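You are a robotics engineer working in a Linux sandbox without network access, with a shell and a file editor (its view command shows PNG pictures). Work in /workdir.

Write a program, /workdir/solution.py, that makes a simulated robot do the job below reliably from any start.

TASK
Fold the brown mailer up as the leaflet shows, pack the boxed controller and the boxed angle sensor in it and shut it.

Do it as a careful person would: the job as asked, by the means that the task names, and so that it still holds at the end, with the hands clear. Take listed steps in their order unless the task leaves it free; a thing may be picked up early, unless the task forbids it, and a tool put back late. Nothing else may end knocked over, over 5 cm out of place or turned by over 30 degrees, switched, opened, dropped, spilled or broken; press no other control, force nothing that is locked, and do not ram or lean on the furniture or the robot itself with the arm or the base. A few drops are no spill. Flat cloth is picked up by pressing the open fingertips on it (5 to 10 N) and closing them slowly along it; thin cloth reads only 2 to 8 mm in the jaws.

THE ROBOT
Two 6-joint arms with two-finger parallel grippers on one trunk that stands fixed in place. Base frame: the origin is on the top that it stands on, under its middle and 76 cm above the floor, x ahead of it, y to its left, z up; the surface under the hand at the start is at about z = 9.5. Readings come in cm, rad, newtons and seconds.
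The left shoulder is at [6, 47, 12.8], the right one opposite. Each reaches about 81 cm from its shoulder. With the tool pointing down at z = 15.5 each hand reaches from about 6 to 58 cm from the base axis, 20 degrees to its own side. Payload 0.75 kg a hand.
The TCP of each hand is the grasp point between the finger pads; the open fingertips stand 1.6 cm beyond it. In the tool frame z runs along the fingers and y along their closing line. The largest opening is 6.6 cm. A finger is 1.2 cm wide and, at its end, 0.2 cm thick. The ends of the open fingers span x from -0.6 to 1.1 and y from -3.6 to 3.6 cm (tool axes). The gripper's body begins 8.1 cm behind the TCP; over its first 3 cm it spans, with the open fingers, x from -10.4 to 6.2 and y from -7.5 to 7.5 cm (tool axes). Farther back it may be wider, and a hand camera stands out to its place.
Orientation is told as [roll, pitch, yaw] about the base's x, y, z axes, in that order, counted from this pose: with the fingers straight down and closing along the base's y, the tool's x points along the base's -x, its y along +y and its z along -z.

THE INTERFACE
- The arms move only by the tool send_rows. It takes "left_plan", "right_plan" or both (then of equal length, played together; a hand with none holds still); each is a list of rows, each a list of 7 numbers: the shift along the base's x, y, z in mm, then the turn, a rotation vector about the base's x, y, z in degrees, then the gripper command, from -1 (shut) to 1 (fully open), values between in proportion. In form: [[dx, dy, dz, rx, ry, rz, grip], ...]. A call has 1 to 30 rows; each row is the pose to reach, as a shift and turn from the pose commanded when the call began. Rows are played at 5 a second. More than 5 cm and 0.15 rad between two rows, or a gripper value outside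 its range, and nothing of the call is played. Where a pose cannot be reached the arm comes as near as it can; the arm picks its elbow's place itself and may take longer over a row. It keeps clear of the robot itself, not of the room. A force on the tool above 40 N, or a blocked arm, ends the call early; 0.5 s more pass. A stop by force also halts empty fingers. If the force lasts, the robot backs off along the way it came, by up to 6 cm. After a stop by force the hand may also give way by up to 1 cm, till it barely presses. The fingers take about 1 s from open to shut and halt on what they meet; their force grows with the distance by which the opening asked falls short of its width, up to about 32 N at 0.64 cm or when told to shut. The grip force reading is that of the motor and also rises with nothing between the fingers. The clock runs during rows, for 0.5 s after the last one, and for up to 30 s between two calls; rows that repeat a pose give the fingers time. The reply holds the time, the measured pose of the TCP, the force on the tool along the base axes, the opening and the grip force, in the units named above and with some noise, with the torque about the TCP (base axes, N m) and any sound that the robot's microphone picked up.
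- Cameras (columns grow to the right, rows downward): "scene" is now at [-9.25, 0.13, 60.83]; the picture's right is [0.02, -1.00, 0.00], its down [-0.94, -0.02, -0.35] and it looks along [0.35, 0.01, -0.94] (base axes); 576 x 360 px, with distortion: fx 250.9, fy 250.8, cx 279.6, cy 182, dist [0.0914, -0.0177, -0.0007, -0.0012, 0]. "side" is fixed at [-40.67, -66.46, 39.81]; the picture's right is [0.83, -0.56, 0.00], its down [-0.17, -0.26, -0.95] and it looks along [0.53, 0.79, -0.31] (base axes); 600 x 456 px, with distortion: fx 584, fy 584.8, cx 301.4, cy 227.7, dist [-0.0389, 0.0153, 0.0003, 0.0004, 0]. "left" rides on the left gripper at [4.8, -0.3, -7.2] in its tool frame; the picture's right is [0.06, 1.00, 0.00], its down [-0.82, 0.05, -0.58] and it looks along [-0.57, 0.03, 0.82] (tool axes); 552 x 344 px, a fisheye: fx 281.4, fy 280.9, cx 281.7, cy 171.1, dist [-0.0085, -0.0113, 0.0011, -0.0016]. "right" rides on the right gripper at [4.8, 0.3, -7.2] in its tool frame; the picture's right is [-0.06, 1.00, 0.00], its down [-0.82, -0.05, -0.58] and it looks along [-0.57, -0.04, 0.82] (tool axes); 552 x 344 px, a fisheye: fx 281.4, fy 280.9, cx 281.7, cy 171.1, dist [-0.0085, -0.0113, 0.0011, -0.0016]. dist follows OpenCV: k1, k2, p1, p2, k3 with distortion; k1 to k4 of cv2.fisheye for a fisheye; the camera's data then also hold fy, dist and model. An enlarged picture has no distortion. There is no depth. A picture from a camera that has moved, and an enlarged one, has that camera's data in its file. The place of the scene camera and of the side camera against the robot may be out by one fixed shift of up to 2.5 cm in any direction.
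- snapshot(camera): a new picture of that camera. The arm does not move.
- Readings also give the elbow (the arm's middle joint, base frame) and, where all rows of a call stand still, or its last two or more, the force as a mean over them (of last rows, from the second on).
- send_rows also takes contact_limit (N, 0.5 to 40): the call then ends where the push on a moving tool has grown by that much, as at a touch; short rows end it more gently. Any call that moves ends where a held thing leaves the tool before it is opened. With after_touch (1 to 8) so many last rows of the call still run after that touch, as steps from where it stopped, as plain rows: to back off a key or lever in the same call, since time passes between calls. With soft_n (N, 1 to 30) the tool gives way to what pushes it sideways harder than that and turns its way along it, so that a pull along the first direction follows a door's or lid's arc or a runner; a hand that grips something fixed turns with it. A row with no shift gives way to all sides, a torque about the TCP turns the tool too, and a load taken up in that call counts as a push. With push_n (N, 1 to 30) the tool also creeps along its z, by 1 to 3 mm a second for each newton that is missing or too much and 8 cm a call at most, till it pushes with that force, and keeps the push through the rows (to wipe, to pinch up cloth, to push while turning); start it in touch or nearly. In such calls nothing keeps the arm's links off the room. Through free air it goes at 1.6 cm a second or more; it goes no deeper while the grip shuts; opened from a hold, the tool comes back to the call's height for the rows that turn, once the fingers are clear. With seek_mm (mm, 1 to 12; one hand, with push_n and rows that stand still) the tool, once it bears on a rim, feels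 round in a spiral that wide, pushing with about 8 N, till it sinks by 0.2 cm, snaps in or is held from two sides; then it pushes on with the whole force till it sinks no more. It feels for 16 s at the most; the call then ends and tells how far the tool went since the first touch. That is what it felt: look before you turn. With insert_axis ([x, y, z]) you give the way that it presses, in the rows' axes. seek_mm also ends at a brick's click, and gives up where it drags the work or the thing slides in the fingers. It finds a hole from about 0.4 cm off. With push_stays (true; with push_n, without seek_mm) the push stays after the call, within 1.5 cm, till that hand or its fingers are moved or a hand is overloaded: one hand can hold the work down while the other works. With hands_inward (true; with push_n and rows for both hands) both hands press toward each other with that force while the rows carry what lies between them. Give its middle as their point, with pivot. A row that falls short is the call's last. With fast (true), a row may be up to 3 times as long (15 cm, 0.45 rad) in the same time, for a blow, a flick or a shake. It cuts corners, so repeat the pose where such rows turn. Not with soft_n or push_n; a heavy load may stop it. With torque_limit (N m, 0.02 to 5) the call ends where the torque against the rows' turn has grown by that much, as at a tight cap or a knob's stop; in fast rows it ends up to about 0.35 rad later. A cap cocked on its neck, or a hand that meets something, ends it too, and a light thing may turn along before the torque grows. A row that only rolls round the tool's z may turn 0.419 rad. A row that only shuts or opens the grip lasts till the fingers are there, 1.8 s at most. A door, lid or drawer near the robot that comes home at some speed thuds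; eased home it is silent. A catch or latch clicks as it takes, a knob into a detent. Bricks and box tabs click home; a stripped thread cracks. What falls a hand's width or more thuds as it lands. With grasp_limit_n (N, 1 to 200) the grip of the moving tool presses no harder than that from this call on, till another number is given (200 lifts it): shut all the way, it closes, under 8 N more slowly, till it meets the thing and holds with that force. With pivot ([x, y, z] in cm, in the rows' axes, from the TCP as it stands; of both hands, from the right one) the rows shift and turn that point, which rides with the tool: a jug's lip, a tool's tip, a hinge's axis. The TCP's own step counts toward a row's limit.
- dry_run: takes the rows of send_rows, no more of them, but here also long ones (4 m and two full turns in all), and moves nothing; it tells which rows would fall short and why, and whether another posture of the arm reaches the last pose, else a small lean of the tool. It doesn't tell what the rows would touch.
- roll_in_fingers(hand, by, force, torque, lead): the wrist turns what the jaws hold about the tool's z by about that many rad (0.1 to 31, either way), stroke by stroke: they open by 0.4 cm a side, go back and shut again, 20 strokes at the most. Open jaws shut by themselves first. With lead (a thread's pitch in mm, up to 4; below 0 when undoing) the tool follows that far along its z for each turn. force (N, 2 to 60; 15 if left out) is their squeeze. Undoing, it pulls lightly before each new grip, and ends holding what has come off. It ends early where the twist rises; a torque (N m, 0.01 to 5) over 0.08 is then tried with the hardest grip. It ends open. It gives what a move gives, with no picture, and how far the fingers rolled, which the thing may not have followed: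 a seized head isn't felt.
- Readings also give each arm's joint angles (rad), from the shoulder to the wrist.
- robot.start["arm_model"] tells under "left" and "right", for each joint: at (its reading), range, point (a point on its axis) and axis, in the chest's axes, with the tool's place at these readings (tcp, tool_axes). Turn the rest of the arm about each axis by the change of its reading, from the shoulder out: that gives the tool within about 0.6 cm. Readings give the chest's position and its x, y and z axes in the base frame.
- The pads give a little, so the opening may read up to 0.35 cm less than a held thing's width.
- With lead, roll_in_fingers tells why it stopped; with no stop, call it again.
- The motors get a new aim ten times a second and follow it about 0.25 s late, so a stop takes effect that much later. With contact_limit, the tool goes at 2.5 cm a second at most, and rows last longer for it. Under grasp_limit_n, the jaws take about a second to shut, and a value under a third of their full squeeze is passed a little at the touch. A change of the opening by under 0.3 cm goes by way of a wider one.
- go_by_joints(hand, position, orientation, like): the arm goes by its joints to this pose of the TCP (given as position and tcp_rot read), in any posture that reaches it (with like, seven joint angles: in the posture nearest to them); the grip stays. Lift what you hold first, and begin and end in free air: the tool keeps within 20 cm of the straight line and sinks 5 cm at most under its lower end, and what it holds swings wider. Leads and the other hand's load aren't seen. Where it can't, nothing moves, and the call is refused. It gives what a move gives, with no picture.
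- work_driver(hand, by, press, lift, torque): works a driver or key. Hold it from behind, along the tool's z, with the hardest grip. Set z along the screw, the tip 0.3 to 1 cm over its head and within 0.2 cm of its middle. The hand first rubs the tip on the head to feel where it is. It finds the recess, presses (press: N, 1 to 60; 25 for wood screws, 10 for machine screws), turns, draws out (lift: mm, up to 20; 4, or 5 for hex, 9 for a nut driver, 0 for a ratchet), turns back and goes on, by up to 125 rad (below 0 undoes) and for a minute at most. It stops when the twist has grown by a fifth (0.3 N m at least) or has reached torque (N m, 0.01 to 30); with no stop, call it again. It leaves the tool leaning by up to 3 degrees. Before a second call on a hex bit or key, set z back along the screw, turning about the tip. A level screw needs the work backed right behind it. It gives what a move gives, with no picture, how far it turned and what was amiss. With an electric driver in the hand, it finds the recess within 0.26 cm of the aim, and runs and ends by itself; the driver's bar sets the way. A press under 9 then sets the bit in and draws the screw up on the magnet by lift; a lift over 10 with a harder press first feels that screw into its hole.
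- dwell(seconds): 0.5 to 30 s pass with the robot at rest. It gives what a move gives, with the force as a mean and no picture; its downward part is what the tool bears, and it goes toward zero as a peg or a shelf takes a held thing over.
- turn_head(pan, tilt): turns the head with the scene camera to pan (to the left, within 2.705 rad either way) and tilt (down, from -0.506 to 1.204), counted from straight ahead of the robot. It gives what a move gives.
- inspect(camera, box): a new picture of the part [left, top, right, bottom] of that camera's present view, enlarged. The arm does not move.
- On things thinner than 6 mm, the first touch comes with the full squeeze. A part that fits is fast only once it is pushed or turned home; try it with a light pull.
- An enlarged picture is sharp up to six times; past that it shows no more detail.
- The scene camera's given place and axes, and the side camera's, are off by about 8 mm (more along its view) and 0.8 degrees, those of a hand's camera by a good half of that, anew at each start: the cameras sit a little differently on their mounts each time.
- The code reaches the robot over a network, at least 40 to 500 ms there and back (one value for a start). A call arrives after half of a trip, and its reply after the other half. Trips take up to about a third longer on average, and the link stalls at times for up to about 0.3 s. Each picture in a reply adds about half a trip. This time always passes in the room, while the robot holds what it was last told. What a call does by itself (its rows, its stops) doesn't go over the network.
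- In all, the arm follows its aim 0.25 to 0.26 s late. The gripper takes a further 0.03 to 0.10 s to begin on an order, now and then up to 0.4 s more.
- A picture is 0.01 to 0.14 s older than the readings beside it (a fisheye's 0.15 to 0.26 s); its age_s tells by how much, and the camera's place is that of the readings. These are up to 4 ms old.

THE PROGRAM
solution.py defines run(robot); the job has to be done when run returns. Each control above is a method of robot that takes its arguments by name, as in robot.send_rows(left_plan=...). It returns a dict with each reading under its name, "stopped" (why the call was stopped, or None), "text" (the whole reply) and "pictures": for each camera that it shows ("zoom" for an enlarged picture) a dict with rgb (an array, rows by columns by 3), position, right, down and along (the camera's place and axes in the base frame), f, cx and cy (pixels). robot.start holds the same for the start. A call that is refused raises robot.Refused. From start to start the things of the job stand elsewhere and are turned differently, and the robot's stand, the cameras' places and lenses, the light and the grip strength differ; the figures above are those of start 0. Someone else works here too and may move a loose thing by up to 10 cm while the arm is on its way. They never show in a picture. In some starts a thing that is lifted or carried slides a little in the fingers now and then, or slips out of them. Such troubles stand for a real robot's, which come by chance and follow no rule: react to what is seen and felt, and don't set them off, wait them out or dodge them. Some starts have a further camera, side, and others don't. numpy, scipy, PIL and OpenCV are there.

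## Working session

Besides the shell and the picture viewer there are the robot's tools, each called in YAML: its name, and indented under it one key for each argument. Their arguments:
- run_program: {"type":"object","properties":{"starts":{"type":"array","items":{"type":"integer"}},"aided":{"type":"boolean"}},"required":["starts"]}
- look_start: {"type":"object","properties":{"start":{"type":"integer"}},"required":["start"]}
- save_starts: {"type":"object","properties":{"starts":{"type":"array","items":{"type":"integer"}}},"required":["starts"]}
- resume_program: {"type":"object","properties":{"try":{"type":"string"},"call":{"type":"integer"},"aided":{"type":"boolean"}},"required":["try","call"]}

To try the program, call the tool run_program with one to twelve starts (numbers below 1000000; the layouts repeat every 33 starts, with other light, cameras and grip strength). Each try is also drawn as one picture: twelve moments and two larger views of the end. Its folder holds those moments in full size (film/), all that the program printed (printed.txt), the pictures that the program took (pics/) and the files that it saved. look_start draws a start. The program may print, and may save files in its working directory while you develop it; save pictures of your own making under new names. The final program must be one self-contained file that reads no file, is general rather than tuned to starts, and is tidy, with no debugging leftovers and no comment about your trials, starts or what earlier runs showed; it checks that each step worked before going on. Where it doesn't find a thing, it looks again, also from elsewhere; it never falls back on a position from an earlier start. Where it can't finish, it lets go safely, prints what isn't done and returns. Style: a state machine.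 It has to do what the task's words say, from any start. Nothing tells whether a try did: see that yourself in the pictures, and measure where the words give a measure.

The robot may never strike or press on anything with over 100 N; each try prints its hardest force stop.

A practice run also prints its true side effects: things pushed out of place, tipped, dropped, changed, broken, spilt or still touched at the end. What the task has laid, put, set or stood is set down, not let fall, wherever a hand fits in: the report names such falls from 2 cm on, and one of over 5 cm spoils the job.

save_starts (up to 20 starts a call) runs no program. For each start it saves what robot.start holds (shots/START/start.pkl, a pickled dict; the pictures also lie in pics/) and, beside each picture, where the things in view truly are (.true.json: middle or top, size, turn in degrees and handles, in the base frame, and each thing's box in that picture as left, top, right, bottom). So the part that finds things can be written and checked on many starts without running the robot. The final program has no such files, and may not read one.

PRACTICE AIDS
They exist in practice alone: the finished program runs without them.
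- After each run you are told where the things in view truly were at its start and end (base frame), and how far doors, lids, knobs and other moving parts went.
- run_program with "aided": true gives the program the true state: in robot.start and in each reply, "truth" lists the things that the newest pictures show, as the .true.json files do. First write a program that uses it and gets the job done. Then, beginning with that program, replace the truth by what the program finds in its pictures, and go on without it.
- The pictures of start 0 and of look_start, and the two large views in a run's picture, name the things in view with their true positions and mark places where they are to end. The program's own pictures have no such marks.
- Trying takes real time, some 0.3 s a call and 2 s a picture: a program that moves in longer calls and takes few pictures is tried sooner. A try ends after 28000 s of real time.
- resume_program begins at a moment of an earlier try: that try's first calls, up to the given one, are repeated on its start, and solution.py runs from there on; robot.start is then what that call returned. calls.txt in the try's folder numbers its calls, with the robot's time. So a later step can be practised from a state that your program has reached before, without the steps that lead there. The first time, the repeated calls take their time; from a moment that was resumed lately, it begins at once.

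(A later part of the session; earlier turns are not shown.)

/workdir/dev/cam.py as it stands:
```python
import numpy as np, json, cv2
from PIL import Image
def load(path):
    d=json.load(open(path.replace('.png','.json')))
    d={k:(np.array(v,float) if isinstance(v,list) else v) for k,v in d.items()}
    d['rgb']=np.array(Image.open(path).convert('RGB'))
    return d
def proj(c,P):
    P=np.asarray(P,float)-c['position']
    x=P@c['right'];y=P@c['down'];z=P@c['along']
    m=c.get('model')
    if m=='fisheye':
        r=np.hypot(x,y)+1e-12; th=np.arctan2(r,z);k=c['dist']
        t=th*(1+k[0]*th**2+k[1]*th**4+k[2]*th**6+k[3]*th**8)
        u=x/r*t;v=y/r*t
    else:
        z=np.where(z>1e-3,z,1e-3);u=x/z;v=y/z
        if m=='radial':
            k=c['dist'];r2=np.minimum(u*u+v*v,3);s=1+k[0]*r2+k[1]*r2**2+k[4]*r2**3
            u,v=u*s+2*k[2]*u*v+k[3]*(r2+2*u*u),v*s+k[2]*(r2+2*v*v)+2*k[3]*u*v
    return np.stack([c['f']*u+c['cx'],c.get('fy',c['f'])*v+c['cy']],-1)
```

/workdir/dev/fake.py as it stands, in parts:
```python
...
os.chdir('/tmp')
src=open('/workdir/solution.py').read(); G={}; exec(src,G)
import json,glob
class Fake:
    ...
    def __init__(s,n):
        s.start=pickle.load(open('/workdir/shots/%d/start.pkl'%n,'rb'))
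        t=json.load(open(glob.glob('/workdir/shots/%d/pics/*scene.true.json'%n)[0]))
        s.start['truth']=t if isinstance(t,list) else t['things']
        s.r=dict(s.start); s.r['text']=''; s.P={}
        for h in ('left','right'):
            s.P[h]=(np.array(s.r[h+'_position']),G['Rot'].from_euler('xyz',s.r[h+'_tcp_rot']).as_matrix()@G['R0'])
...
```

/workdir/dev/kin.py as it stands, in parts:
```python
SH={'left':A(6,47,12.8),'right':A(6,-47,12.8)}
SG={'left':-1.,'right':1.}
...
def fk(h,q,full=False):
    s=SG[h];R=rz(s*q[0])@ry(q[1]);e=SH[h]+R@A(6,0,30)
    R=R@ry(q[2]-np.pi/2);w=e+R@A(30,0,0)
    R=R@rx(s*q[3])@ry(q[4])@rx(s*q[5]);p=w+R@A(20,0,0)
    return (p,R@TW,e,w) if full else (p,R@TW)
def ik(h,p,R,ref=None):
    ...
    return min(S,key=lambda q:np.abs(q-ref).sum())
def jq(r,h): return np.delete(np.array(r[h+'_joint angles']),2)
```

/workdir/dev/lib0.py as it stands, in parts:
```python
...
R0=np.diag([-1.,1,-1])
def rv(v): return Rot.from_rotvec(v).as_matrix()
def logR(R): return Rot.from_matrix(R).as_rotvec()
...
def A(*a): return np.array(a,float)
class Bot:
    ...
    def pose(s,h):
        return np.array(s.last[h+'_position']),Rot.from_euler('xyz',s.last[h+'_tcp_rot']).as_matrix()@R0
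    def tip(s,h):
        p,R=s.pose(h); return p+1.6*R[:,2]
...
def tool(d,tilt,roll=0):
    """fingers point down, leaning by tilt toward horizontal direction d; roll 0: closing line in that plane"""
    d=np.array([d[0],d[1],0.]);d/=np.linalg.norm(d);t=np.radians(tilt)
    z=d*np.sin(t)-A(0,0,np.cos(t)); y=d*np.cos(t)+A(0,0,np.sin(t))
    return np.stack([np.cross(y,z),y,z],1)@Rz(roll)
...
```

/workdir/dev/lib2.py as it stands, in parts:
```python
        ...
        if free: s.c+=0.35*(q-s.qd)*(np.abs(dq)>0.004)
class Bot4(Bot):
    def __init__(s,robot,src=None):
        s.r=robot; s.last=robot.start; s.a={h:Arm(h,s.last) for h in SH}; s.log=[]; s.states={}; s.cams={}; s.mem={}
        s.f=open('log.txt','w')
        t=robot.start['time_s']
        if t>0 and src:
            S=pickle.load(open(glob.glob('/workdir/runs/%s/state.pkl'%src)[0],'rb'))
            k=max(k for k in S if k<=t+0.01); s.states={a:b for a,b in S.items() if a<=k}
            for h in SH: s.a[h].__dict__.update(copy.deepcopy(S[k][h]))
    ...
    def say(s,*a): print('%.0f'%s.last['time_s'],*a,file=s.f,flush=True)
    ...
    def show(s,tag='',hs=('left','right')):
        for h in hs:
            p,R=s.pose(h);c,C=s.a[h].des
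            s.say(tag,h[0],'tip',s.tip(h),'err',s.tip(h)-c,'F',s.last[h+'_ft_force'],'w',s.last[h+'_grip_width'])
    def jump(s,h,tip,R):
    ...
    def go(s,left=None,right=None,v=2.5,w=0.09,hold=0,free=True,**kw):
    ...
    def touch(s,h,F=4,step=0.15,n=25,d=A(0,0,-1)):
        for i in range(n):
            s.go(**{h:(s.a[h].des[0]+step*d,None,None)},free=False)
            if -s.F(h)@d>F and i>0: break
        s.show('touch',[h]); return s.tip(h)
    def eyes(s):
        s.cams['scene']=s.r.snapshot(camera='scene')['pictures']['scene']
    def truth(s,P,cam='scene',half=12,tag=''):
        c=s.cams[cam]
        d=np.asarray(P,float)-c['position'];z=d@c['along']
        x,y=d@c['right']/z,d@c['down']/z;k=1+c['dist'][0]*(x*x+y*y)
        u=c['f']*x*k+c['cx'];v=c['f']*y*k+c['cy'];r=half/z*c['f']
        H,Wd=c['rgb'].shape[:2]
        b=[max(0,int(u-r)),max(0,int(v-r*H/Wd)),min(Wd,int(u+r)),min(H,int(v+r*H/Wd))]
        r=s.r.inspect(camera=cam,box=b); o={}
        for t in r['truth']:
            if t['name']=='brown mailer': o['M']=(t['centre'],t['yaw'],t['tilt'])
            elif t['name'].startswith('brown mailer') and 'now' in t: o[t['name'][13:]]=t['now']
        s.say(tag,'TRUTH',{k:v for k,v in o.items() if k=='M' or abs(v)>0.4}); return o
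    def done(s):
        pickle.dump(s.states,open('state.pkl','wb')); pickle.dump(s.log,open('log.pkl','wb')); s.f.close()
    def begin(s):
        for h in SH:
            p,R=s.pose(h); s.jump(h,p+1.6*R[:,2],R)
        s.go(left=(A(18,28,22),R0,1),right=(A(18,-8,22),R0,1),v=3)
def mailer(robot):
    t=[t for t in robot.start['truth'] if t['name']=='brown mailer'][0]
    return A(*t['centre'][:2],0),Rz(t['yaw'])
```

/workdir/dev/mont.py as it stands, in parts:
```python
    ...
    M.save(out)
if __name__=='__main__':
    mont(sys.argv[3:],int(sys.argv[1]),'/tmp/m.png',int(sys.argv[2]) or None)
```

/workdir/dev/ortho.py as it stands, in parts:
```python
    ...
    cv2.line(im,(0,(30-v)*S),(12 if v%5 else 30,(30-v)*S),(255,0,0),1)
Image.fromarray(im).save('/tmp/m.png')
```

```bash
cd /workdir; cat > dev/geo.py <<'EOF'
import numpy as np
def _side(s,n):
    m=lambda P:[(s*u,v) for u,v in P]
    ear=[(7.92,5.15),(12.0,5.15),(12.35,5.5),(12.35,9.45),(9.9,10.75),(7.92,10.9)]
    return [(n+' front ear','front wall',(s*7.92,0),(0,-s),m([(u,-v) for u,v in ear])),
            (n+' back ear','back wall',(s*7.92,0),(0,-s),m(ear)),
            (n+' outer wall',None,(s*8.2,0),(0,-s),m([(8.2,-4.85),(8.8,-5),(14.45,-5),(14.45,5),(8.8,5),(8.2,4.85)])),
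            (n+' wall top',n+' outer wall',(s*14.45,0),(0,-s),m([(14.45,-4.63),(15.02,-4.63),(15.02,4.63),(14.45,4.63)])),
            (n+' inner wall',n+' wall top',(s*15.02,0),(0,-s),m([(15.02,-4.63),(21.05,-4.33),(21.05,4.33),(15.02,4.63)])),
            (n+' lid wing','lid',(s*7.24,0),(0,-s),m([(7.24,11.3),(8.3,11.45),(9.4,11.9),(10.6,12.8),(11.6,13.9),(12.55,15.3),(12.55,18.1),(7.24,19.9)]))]
PANELS=[('front wall',None,(0,-4.85),(-1,0),[(-7.92,-4.85),(-7.92,-11.1),(7.92,-11.1),(7.92,-4.85)]),
        ('back wall',None,(0,4.85),(1,0),[(-7.92,4.85),(7.92,4.85),(7.92,11.1),(-7.92,11.1)]),
        ('lid','back wall',(0,11.1),(1,0),[(-7.24,11.1),(7.24,11.1),(7.24,20.55),(-7.24,20.55)]),
        ('tuck flap','lid',(0,20.55),(1,0),[(-6.75,20.55),(6.75,20.55),(6.75,24.3),(6.4,25.3),(5.6,25.95),(4.7,26.15),(-4.7,26.15),(-5.6,25.95),(-6.4,25.3),(-6.75,24.3)])]+_side(1,'right')+_side(-1,'left')
FLOOR=[(-8.2,-4.85),(8.2,-4.85),(8.2,4.85),(-8.2,4.85)]
EOF
cat > dev/sim.py <<'EOF'
"""local replica: python3 dev/sim.py START [START...] runs solution.py, writes /tmp/sim/*.png"""
import sys,pickle,os,json,glob,time,itertools
import numpy as np,mujoco,cv2
from scipy.spatial import ConvexHull
from scipy.spatial.transform import Rotation as Rot
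sys.path.insert(0,'/workdir/dev')
from geo import *
exec(open('/workdir/dev/lib0.py').read().split('class Bot')[0]); exec(open('/workdir/dev/kin.py').read())
from cam import proj
KC=3.0; YIELD=11; HARD=0.0
def S(a): return ' '.join('%.6g'%x for x in np.ravel(a))
def box(x,y,z): return np.array(list(itertools.product(x,y,z)),float)
def finger(s):
    return np.array([(x*w,s*y,z) for z,w,ys in ((0,.55,(0,.2)),(-1.7,1.2,(.14,1.1)),(-3.7,1.95,(.3,1.9)),(-5.8,2.75,(.48,2.5)),(-8.7,2.0,(.7,2.65))) for y in ys for x in(-1,1)])
HAND={'rail':np.r_[box((-2.1,2.1),(-7.5,7.5),(-8.7,-11.5)),box((-3.3,3.3),(-2,2),(-11,-11.5))],'eye':box((2,6.2),(-.8,.8),(-8.7,-10.7)),
      'motor':box((-3.6,1.6),(-1.5,1.5),(-11.5,-15)),'d405':np.array([(x,y,z) for x,z in((-3.6,-12),(-3.6,-15),(-6.7,-15.3),(-10.9,-13.2),(-10,-10.6)) for y in(-2.3,2.3)])}
class Sim:
    class Refused(Exception): pass
    def __init__(s,n,pose=None,angles=None,seed=0):
        st=s.start=pickle.load(open('/workdir/shots/%d/start.pkl'%n,'rb')); T={}
        for f in glob.glob('/workdir/shots/%d/pics/*.true.json'%n):
            t=json.load(open(f)); T.update({x['name']:x for x in (t if isinstance(t,list) else t['things'])})
        s.meshes={}; s.n=n; s.frames=[]; s.hits={}
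        def mesh(name,P,attr):
            s.meshes[name]=np.asarray(P,float)/100; return '<geom name="%s" type="mesh" mesh="%s" %s/>'%(name,name,attr)
        card='contype="1" conaffinity="3" density="225" friction="0.45" rgba=".75 .58 .38 1"'
        def slab(name,poly,o):
            return mesh(name,[(u-o[0],v-o[1],z) for u,v in poly for z in(-.1,.1)],card)
        def kids(par,o):
            x=''
            for nm,p,piv,ax,poly in PANELS:
                if p!=par: continue
                P=np.array(poly); L=np.ptp(P[np.abs((P-piv)@[ax[1],ax[0]])<1e-6]@ax)/100
                x+='<body name="%s" pos="%s"><joint name="%s" axis="%s" stiffness="%g" damping="%g" frictionloss="%g" armature="2e-5" range="-0.6 %g"/>%s%s</body>'%(nm,S(np.r_[np.subtract(piv,o),0]/100),nm,S([*ax,0]),KC*L,0.03*L,KC*L*0.017,1.7 if 'top' in nm else 3.0,slab(nm,poly,piv),kids(nm,piv))
            return x
        m=T['brown mailer']; c,yaw=(m['centre'],m['yaw']) if pose is None else (pose[:2],pose[2])
        w='<body name="floor" pos="%s" euler="0 0 %g"><freejoint/>%s%s</body>'%(S([c[0]/100,c[1]/100,.001]),np.radians(yaw),slab('floor',FLOOR,(0,0)),kids(None,(0,0)))
        for nm,col in (('boxed controller','.1 .1 .6'),('boxed angle sensor','.9 .8 .1')):
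            t=T[nm]; h=np.array(t['size'])/2
            w+='<body name="%s" pos="%s" euler="0 0 %g"><freejoint/>%s</body>'%(nm,S(np.array([*t['centre'][:2],h[2]])/100),np.radians(t['yaw']),mesh(nm,box(*[(-a,a) for a in h]),'contype="1" conaffinity="3" density="600" friction="0.5" rgba="%s 1"'%col))
        cyl=lambda a,b,r:np.array([np.array(p)+r*A(np.cos(t),np.sin(t),0) for p in(a,b) for t in np.arange(10)*np.pi/5])
        fx='contype="4" conaffinity="0" rgba=".3 .3 .4 1" margin="0.01" gap="0.01"'
        w+=mesh('postfoot',cyl((0,0,.4),(0,0,5),4.5),fx)+mesh('postclamp',cyl((0,0,5),(0,0,11),3.8),fx)+mesh('post',cyl((0,0,10),(-11,0,58),2.2),fx)
        w+=mesh('lbase',cyl((6,47,.4),(6,47,2),10),fx)+mesh('lbase2',cyl((6,47,2),(6,47,15),6.5),fx)+mesh('shelf',box((25,55),(-45,-3),(8,9.5)),fx)
        w+=mesh('leaflet',[(x,y,z) for x,z in((36,0),(48,26.5),(55,0)) for y in(12,52)],fx)
        act=''
        for h in SH:
            sg=SG[h]; ar='contype="2" conaffinity="7" rgba=".25 .25 .25 1" mass="0.05"'
            rod=lambda a,b,r:np.array([np.array(p)+r*np.array(d) for p in(a,b) for d in np.r_[np.eye(3),-np.eye(3),box((-1,1),(-1,1),(-1,1))*.577]])
            J=lambda i,ax:'<joint name="%s%d" axis="%s" armature="%g" damping="%g"/>'%(h,i,S(ax),[.3,.5,.4,.05,.05,.02][i],[14,70,60,3,10,3][i])
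            hand=''.join(mesh(h+' '+k,P,ar+' margin="0.006" gap="0.006"') for k,P in HAND.items())
            for f in(1,-1): hand+='<body gravcomp="1"><joint name="%sf%d" type="slide" axis="0 %d 0" range="0 0.033" armature="0.3" damping="40"/>%s</body>'%(h,f,f,mesh(h+' finger%d'%f,finger(f),ar+' friction="1.0" priority="1" condim="4"'))
            w+=('<body gravcomp="1" pos="%s">%s<inertial pos="0 0 0" mass=".1" diaginertia="1e-3 1e-3 1e-3"/><body gravcomp="1">%s%s<body gravcomp="1" pos=".06 0 .3" euler="0 -1.570796 0">%s%s<body gravcomp="1" pos=".3 0 0">%s%s<body gravcomp="1">%s%s<body gravcomp="1" name="%s" pos=".216 0 0" euler="0 1.570796 0">%s%s</body></body></body></body></body></body>'
               %(S(SH[h]/100),J(0,[0,0,sg]),J(1,[0,1,0]),mesh(h+' upper',rod((0,0,12),(3,0,30),2.5),ar),J(2,[0,1,0]),mesh(h+' fore',rod((0,0,0),(20,0,0),2.5),ar),J(3,[sg,0,0]),mesh(h+' roll',rod((-9,0,0),(0,0,0),3),ar),J(4,[0,1,0]),mesh(h+' wrist',rod((0,0,0),(5,0,0),3.0),ar),h,J(5,[0,0,sg]),hand))
            act+=''.join('<position joint="%s%d" kp="%g"/>'%(h,i,k) for i,k in enumerate((140,700,600,30,100,30)))+''.join('<position joint="%sf%d" kp="5000" forcerange="-32 32"/>'%(h,f) for f in(1,-1))
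        xml='<mujoco><compiler angle="radian" autolimits="true"/><option timestep="0.002" integrator="implicitfast" cone="elliptic" impratio="10" noslip_iterations="2"><flag multiccd="enable"/></option><default><geom solref="0.005 1" solimp="0.98 0.995 0.001"/></default><asset>%s</asset><worldbody><geom name="table" type="plane" size="1 1 1" contype="3" conaffinity="3" friction="0.45"/>%s</worldbody><actuator>%s</actuator><equality>%s</equality></mujoco>'%(''.join('<mesh name="%s" vertex="%s"/>'%(k,S(v)) for k,v in s.meshes.items()),w,act,''.join('<joint joint1="%sf1" joint2="%sf-1"/>'%(h,h) for h in SH))
        m=s.m=mujoco.MjModel.from_xml_string(xml); d=s.d=mujoco.MjData(m)
        s.names=[p[0] for p in PANELS]; s.hq=np.array([m.joint(k).qposadr[0] for k in s.names])
        s.aq={h:np.array([m.joint('%s%d'%(h,i)).qposadr[0] for i in range(6)]) for h in SH}; s.ac={'left':0,'right':8}
        s.cmd={}; s.g={h:1. for h in SH}; s.qc={}; s.qp={}; s.lim={h:32 for h in SH}; s.r=dict(st); s.r['text']=''; s.rng=np.random.default_rng(seed)
        for h in SH:
            q=jq(st,h); d.qpos[s.aq[h]]=q; s.qc[h]=q.copy(); s.qp[h]=q.copy(); s.cmd[h]=fk(h,q)
            for f in(1,-1): d.qpos[m.joint('%sf%d'%(h,f)).qposadr[0]]=.033
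        for k,a in (angles or {}).items(): i=m.joint(k).qposadr[0]; d.qpos[i]=m.qpos_spring[i]=np.radians(a)
        s.hull={}
        for g in range(1,m.ngeom):
            k=m.geom_dataid[g]; V=m.mesh_vert[m.mesh_vertadr[k]:][:m.mesh_vertnum[k]].astype(float); H=ConvexHull(V); s.hull[g]=(V,H.simplices,H.equations)
        s.locked=set(); s.peak=0; s.step(0.05); st['truth']=s.truth()
    def play(s,h,qc):
        p,R,e,w=fk(h,s.qp[h],True); r=np.hypot(*(0.5*(p+w)-SH[h])[:2])
        c,w=A(0,0.5*r,4.5,-1.5,3,0)*1e-3,A(3,5+0.27*r,8.5,2.5,4,3)*1e-3
        s.qp[h]=np.clip(s.qp[h],qc+c-w,qc+c+w); return s.qp[h]
    def step(s,T,to=None):
        m,d=s.m,s.d; n=max(1,int(round(T/0.02))); fr={h:s.qc[h].copy() for h in SH}
        for i in range(n):
            for h in SH:
                if to and h in to: s.qc[h]=fr[h]+(to[h]-fr[h])*(i+1)/n
                k=s.ac[h]; d.ctrl[k:k+6]=s.play(h,s.qc[h]); now=d.qpos[m.joint(h+'f1').qposadr[0]]
                want=0.0165*(s.g[h]+1)-(0.007 if s.g[h]<-0.99 else 0); cur=d.ctrl[k+6] if d.time>0 else want
                d.ctrl[k+6:k+8]=max(cur+np.clip(want-cur,-.0007,.0007),now-s.lim[h]/5000)
            for j in range(2):
                mujoco.mj_step(m,d,5); q=d.qpos[s.hq]; y=np.radians(YIELD)
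                m.qpos_spring[s.hq]=np.clip(m.qpos_spring[s.hq],q-y-HARD*np.abs(q),q+y+HARD*np.abs(q))
            for sd in('left','right'):
                a=s.angles(); t=a[sd+' outer wall']+a[sd+' wall top']+a[sd+' inner wall']
                if t>250:
                    b=d.body(sd+' inner wall'); tip=b.xpos+b.xmat.reshape(3,3)@A(.0603*SG[sd],0,0); f=d.body('floor'); l=f.xmat.reshape(3,3).T@(tip-f.xpos); e=SG[sd]*.0763-l[0]
                    if abs(e)<.0015 and sd not in s.locked: s.locked.add(sd); s.sound='a click'
                    if sd in s.locked:
                        d.qfrc_applied[:]=d.qfrc_applied
                        for k,v in((' outer wall',90),(' wall top',90),(' inner wall',90)): jt=m.joint(sd+k); jt.range[:]=np.radians([v-2,v+2])
            for c in d.contact:
                a,b=m.geom(c.geom1).name,m.geom(c.geom2).name
                isr=lambda x:x.split()[0] in SH and x not in s.names
                if not(isr(a) or isr(b)) or (isr(a) and isr(b) and a.split()[0]==b.split()[0]): continue
                if ('finger' in a or 'finger' in b) and not(isr(a) and isr(b)) and not any(x.startswith(('post','lbase','shelf','leaf')) for x in(a,b)): continue
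                if 'left upper' in(a,b) and 'lbase2' in(a,b): continue
                k=(a,b); o=s.hits.get(k,(9,d.time,0)); s.hits[k]=(min(o[0],c.dist*100),o[1],d.time)
    def angles(s): return dict(zip(s.names,np.degrees(s.d.qpos[s.hq]).round(1)))
    def truth(s):
        o=[]
        for nm,b in(('brown mailer','floor'),('boxed controller',)*2,('boxed angle sensor',)*2):
            B=s.d.body(b); R=B.xmat.reshape(3,3)
            o.append(dict(name=nm,centre=(B.xpos*100).round(1).tolist(),yaw=round(float(np.degrees(np.arctan2(R[1,0],R[0,0]))),1),tilt=round(float(np.degrees(np.arccos(min(1,R[2,2])))))))
        return o+[dict(name='brown mailer '+k,now=float(v)) for k,v in s.angles().items()]
    def force(s,h):
        m,d=s.m,s.d; F=np.zeros(3); f=np.zeros(6)
        for i,c in enumerate(d.contact):
            for g,sg in((c.geom1,-1),(c.geom2,1)):
                nm=m.geom(g).name
                if nm.startswith(h) and nm not in s.names: mujoco.mj_contactForce(m,d,i,f); F+=sg*c.frame.reshape(3,3).T@f[:3]
        return F
    def out(s,stop=None,text=''):
        r=s.r; r['time_s']=round(s.d.time,2); r['stopped']=stop; r['text']=text; r['truth']=s.truth()
        for h in SH:
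            q=s.d.qpos[s.aq[h]].copy(); p,R=fk(h,q); F=s.force(h); s.peak=max(s.peak,np.linalg.norm(F))
            r[h+'_position']=p.round(2).tolist(); r[h+'_tcp_rot']=Rot.from_matrix(R@R0).as_euler('xyz').tolist(); r[h+'_joint angles']=np.insert(q,2,0).tolist()
            r[h+'_ft_force']=F.round(1).tolist(); r[h+'_torque']=[0,0,0]; r[h+'_grip_width']=round(200*s.d.qpos[s.m.joint(h+'f1').qposadr[0]],2); r[h+'_finger_force']=round(abs(s.d.actuator_force[s.ac[h]+6]),1)
        return dict(r)
    def go_by_joints(s,hand,position,orientation,like=None):
        p,R=np.array(position),Rot.from_euler('xyz',orientation).as_matrix()@R0; s.cmd[hand]=(p,R)
        q=ik(hand,p,R,s.qc[hand] if like is None else np.delete(like,2)); s.step(0.3+np.abs(q-s.qc[hand]).max()/1.5,{hand:q}); s.step(0.5); return s.out()
    def send_rows(s,left_plan=None,right_plan=None,grasp_limit_n=None,**k):
        P={h:np.array(pl,float) for h,pl in(('left',left_plan),('right',right_plan)) if pl is not None}; c0=dict(s.cmd)
        for h,a in P.items():
            if grasp_limit_n: s.lim[h]=min(32,grasp_limit_n)
            a=np.r_[np.zeros((1,7)),a]; Rs=[rv(np.radians(x[3:6])) for x in a]
            if len(a)>31 or np.linalg.norm(np.diff(a[:,:3],axis=0),axis=1).max()>50 or max(np.linalg.norm(logR(x@y.T)) for x,y in zip(Rs,Rs[1:]))>0.15: raise s.Refused('row too long')
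        stop=None
        for i in range(len(next(iter(P.values())))):
            to={}
            for h,a in P.items():
                s.cmd[h]=(c0[h][0]+a[i,:3]/10,rv(np.radians(a[i,3:6]))@c0[h][1]); to[h]=ik(h,*s.cmd[h],s.qc[h]); s.g[h]=a[i,6]
            s.step(max(0.2,max(np.abs(to[h]-s.qc[h]).max() for h in to)/2),to); s.snap()
            if max(np.linalg.norm(s.force(h)) for h in SH)>45:
                stop='force'
                for h in P: s.qc[h]=s.d.qpos[s.aq[h]].copy(); s.cmd[h]=fk(h,s.qc[h])
                break
        s.step(0.5); s.snap(); return s.out(stop)
    def snap(s): s.frames.append((s.d.time,s.d.geom_xpos.copy(),s.d.geom_xmat.copy()))
    def turn_head(s,**k): s.step(0.5); return s.out()
    def dwell(s,seconds): s.step(min(seconds,1)); return s.out()
    def snapshot(s,camera): return s.out()
    def inspect(s,camera,box): r=s.out(); r['pictures']=dict(zoom=r['pictures'][camera]); return r
    def draw(s,fr,az=-150,el=35,at=(12,16,6),scale=11,size=(480,400)):
        t,X,M=fr; a,e=np.radians([az,el]); al=-A(np.cos(e)*np.cos(a),np.cos(e)*np.sin(a),np.sin(e)); ri=np.cross(al,[0,0,1]); ri/=np.linalg.norm(ri); dn=np.cross(al,ri); B=np.stack([ri,dn,al],1)
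        W,H=size; im=np.full((H,W,3),225,np.uint8); Z=np.full((H,W),1e9); ID=np.zeros((H,W),int); yy,xx=np.mgrid[:H,:W]
        for g,(V,F,E) in s.hull.items():
            nm=s.m.geom(g).name
            if nm in('post','shelf','leaflet','lbase2') or nm.split()[-1] in('upper','fore'): continue
            R=M[g].reshape(3,3); P=((V@R.T+X[g])*100-at)@B*scale+[W/2,H/2,0]; N=E[:,:3]@R.T
            for f,n in zip(F,N):
                nb=n@B
                if nb[2]>-0.02: continue
                p=P[f]; x0,y0=np.maximum(p[:,:2].min(0).astype(int),0); x1,y1=np.minimum(p[:,:2].max(0).astype(int)+2,[W,H])
                if x1<=x0 or y1<=y0: continue
                mk=np.zeros((y1-y0,x1-x0),np.uint8); cv2.fillConvexPoly(mk,((p[:,:2]-[x0,y0])*16).astype(np.int32),1,8,4)
                z=np.clip(p[0,2]-(nb[0]*(xx[y0:y1,x0:x1]-p[0,0])+nb[1]*(yy[y0:y1,x0:x1]-p[0,1]))/nb[2],p[:,2].min(),p[:,2].max()); k=(mk>0)&(z<Z[y0:y1,x0:x1])
                col=s.m.geom_rgba[g,:3]*(A(1.2,1.2,2) if nm.startswith('left') and nm not in s.names else A(2,1.2,1.2) if nm.startswith('right') and nm not in s.names else 1)
                Z[y0:y1,x0:x1][k]=z[k]; ID[y0:y1,x0:x1][k]=g; im[y0:y1,x0:x1][k]=np.clip(255*col*(0.75+0.45*n@A(-.3,-.45,.84)),0,255)
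        im[1:,1:][(ID[1:,1:]!=ID[:-1,1:])|(ID[1:,1:]!=ID[1:,:-1])]=40
        cv2.putText(im,'%.1f'%t,(4,16),0,0.5,(200,0,0)); return im
    def film(s,times,name='/tmp/m.png',cols=4,views=(dict(),)):
        T=np.array([f[0] for f in s.frames]); ims=[s.draw(s.frames[np.abs(T-t).argmin()],**v) for t in times for v in views]
        while len(ims)%cols: ims.append(ims[0]*0)
        cv2.imwrite(name,np.vstack([np.hstack(ims[i:i+cols]) for i in range(0,len(ims),cols)])[...,::-1])
    def report(s):
        print('start',s.n,'t %.0f'%s.d.time,'peak %.0f'%s.peak,s.truth()[0],{k:float(v) for k,v in s.angles().items() if abs(v)>1},s.locked)
        for k,v in s.hits.items(): print('  near',k,'gap %.2f  t %.1f-%.1f'%v)
def play(n,src='/workdir/solution.py',**k):
    os.makedirs('/tmp/sim',exist_ok=True); os.chdir('/tmp/sim'); G={}; exec(compile(open(src).read(),src,'exec'),G); s=Sim(n,**k)
    try: G['run'](s)
    except Exception:
        import traceback; traceback.print_exc(limit=-3)
    s.report(); return s
if __name__=='__main__':
    for n in sys.argv[1:]:
        t=time.time(); s=play(int(n)); s.film(np.linspace(0,s.d.time,13)[1:]); print('%.0f s'%(time.time()-t))
EOF
cat > dev/e.py <<'EOF'
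def run(robot):
    b=Bot4(robot)
    try: exp(b,robot)
    finally: b.done()
def exp(b,robot):
    o,F=mailer(robot)
    rate,hold={10.4:(0.3,12),10.2:(0.6,12),12.3:(0.45,18)}[o[0]]
    M=lambda u,v,z:o+F@A(u,v,z)
    L=lambda p:F.T@(p-o)
    b.last=robot.turn_head(pan=0.3,tilt=1.204); b.eyes(); b.begin()
    RR=tool(-F[:,1],12,180); f=-3.3*RR[:,1]
    RL=tool(F[:,0],25,-90)
    b.go(left=(M(0,0,10),RL,1),right=(M(19,5.6,14)+f,RR,1))
    b.go(left=(M(2,0,3),RL,1),right=(M(19,5.6,3)+f,RR,1))
    b.go(left=(M(2,0,1.2),None,1),right=(M(19,5.6,1.2)+f,RR,1),v=1)
    b.touch('left',hold)
    z=(b.touch('right',3,0.15)-f)[2]
    def look(tag):
        b.say(tag,L(b.tip('right')-f*(b.a['right'].g>0)),F.T@b.F('right')); return b.truth(M(12,0,2),tag=tag)
    b.go(right=(M(19,3.7,z)+f,RR,1),v=0.25,free=False)
    look('pushed'); robot.snapshot(camera='right')
    def P(r,a,v): a=np.radians(a); return M(8.2+r*np.cos(a),v,z+r*np.sin(a))
    for a in (5,14,26):
        b.go(right=(P(10.8,a,3.7-rate*10.8*np.radians(a))+f,RR,1),v=0.3,free=False); look('up%d'%a)
        robot.snapshot(camera='right')
    b.go(right=(P(10.8,26,6.5)+f,RR,1),v=0.5); look('rel')
EOF
sed -i 's/RR=tool(-F\[:,1\],12,180); f=-3.3\*RR\[:,1\]/RR=tool(-F[:,1],12,180); f=-3.3*RR[:,1]/' dev/e.py
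cat dev/lib0.py dev/kin.py dev/lib2.py dev/e.py > solution.py; python3 dev/sim.py 21 6 18; cat /tmp/sim/log.txt
```

```text
start 21 t 40 peak 52 {'name': 'brown mailer', 'centre': [12.4, 13.0, 0.1], 'yaw': -84.0, 'tilt': 0} {} set()
  near ('leaflet', 'left d405') gap 2.03  t 0.0-2.4
  near ('shelf', 'right finger1') gap 1.00  t 8.9-40.1
  near ('shelf', 'right rail') gap 1.60  t 9.1-34.2
27 s
start 6 t 32 peak 22 {'name': 'brown mailer', 'centre': [10.1, 19.9, 0.1], 'yaw': -87.6, 'tilt': 0} {'right outer wall': 15.5} set()
18 s
start 18 t 28 peak 24 {'name': 'brown mailer', 'centre': [10.5, 20.7, 0.1], 'yaw': -68.5, 'tilt': 0} {} set()
  near ('shelf', 'right d405') gap 1.60  t 8.9-22.6
15 s
14 touch l tip [11.19 18.96  0.43] err [ 0.04 -0.18  0.28] F [-2.2, 9.6, 22.4] w 6.61
19 touch r tip [19.78  4.25  1.14] err [ 0.07 -0.02  0.16] F [-0.3, 0.3, 3.8] w 6.6
21 pushed [19.11  3.88  0.49] [-0.07  0.89  0.9 ]
21 pushed TRUTH {'M': ([10.5, 20.7, 0.1], -68.4, 0)}
22 up5 [19.    3.38  1.34] [0. 0. 0.]
22 up5 TRUTH {'M': ([10.5, 20.7, 0.1], -68.4, 0)}
24 up14 [18.68  2.91  3.07] [0. 0. 0.]
24 up14 TRUTH {'M': ([10.5, 20.7, 0.1], -68.4, 0)}
26 up26 [17.9   2.23  5.19] [0. 0. 0.]
26 up26 TRUTH {'M': ([10.5, 20.7, 0.1], -68.5, 0)}
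28 rel [17.9   6.5   5.19] [0. 0. 0.]
28 rel TRUTH {'M': ([10.5, 20.7, 0.1], -68.5, 0)}
```

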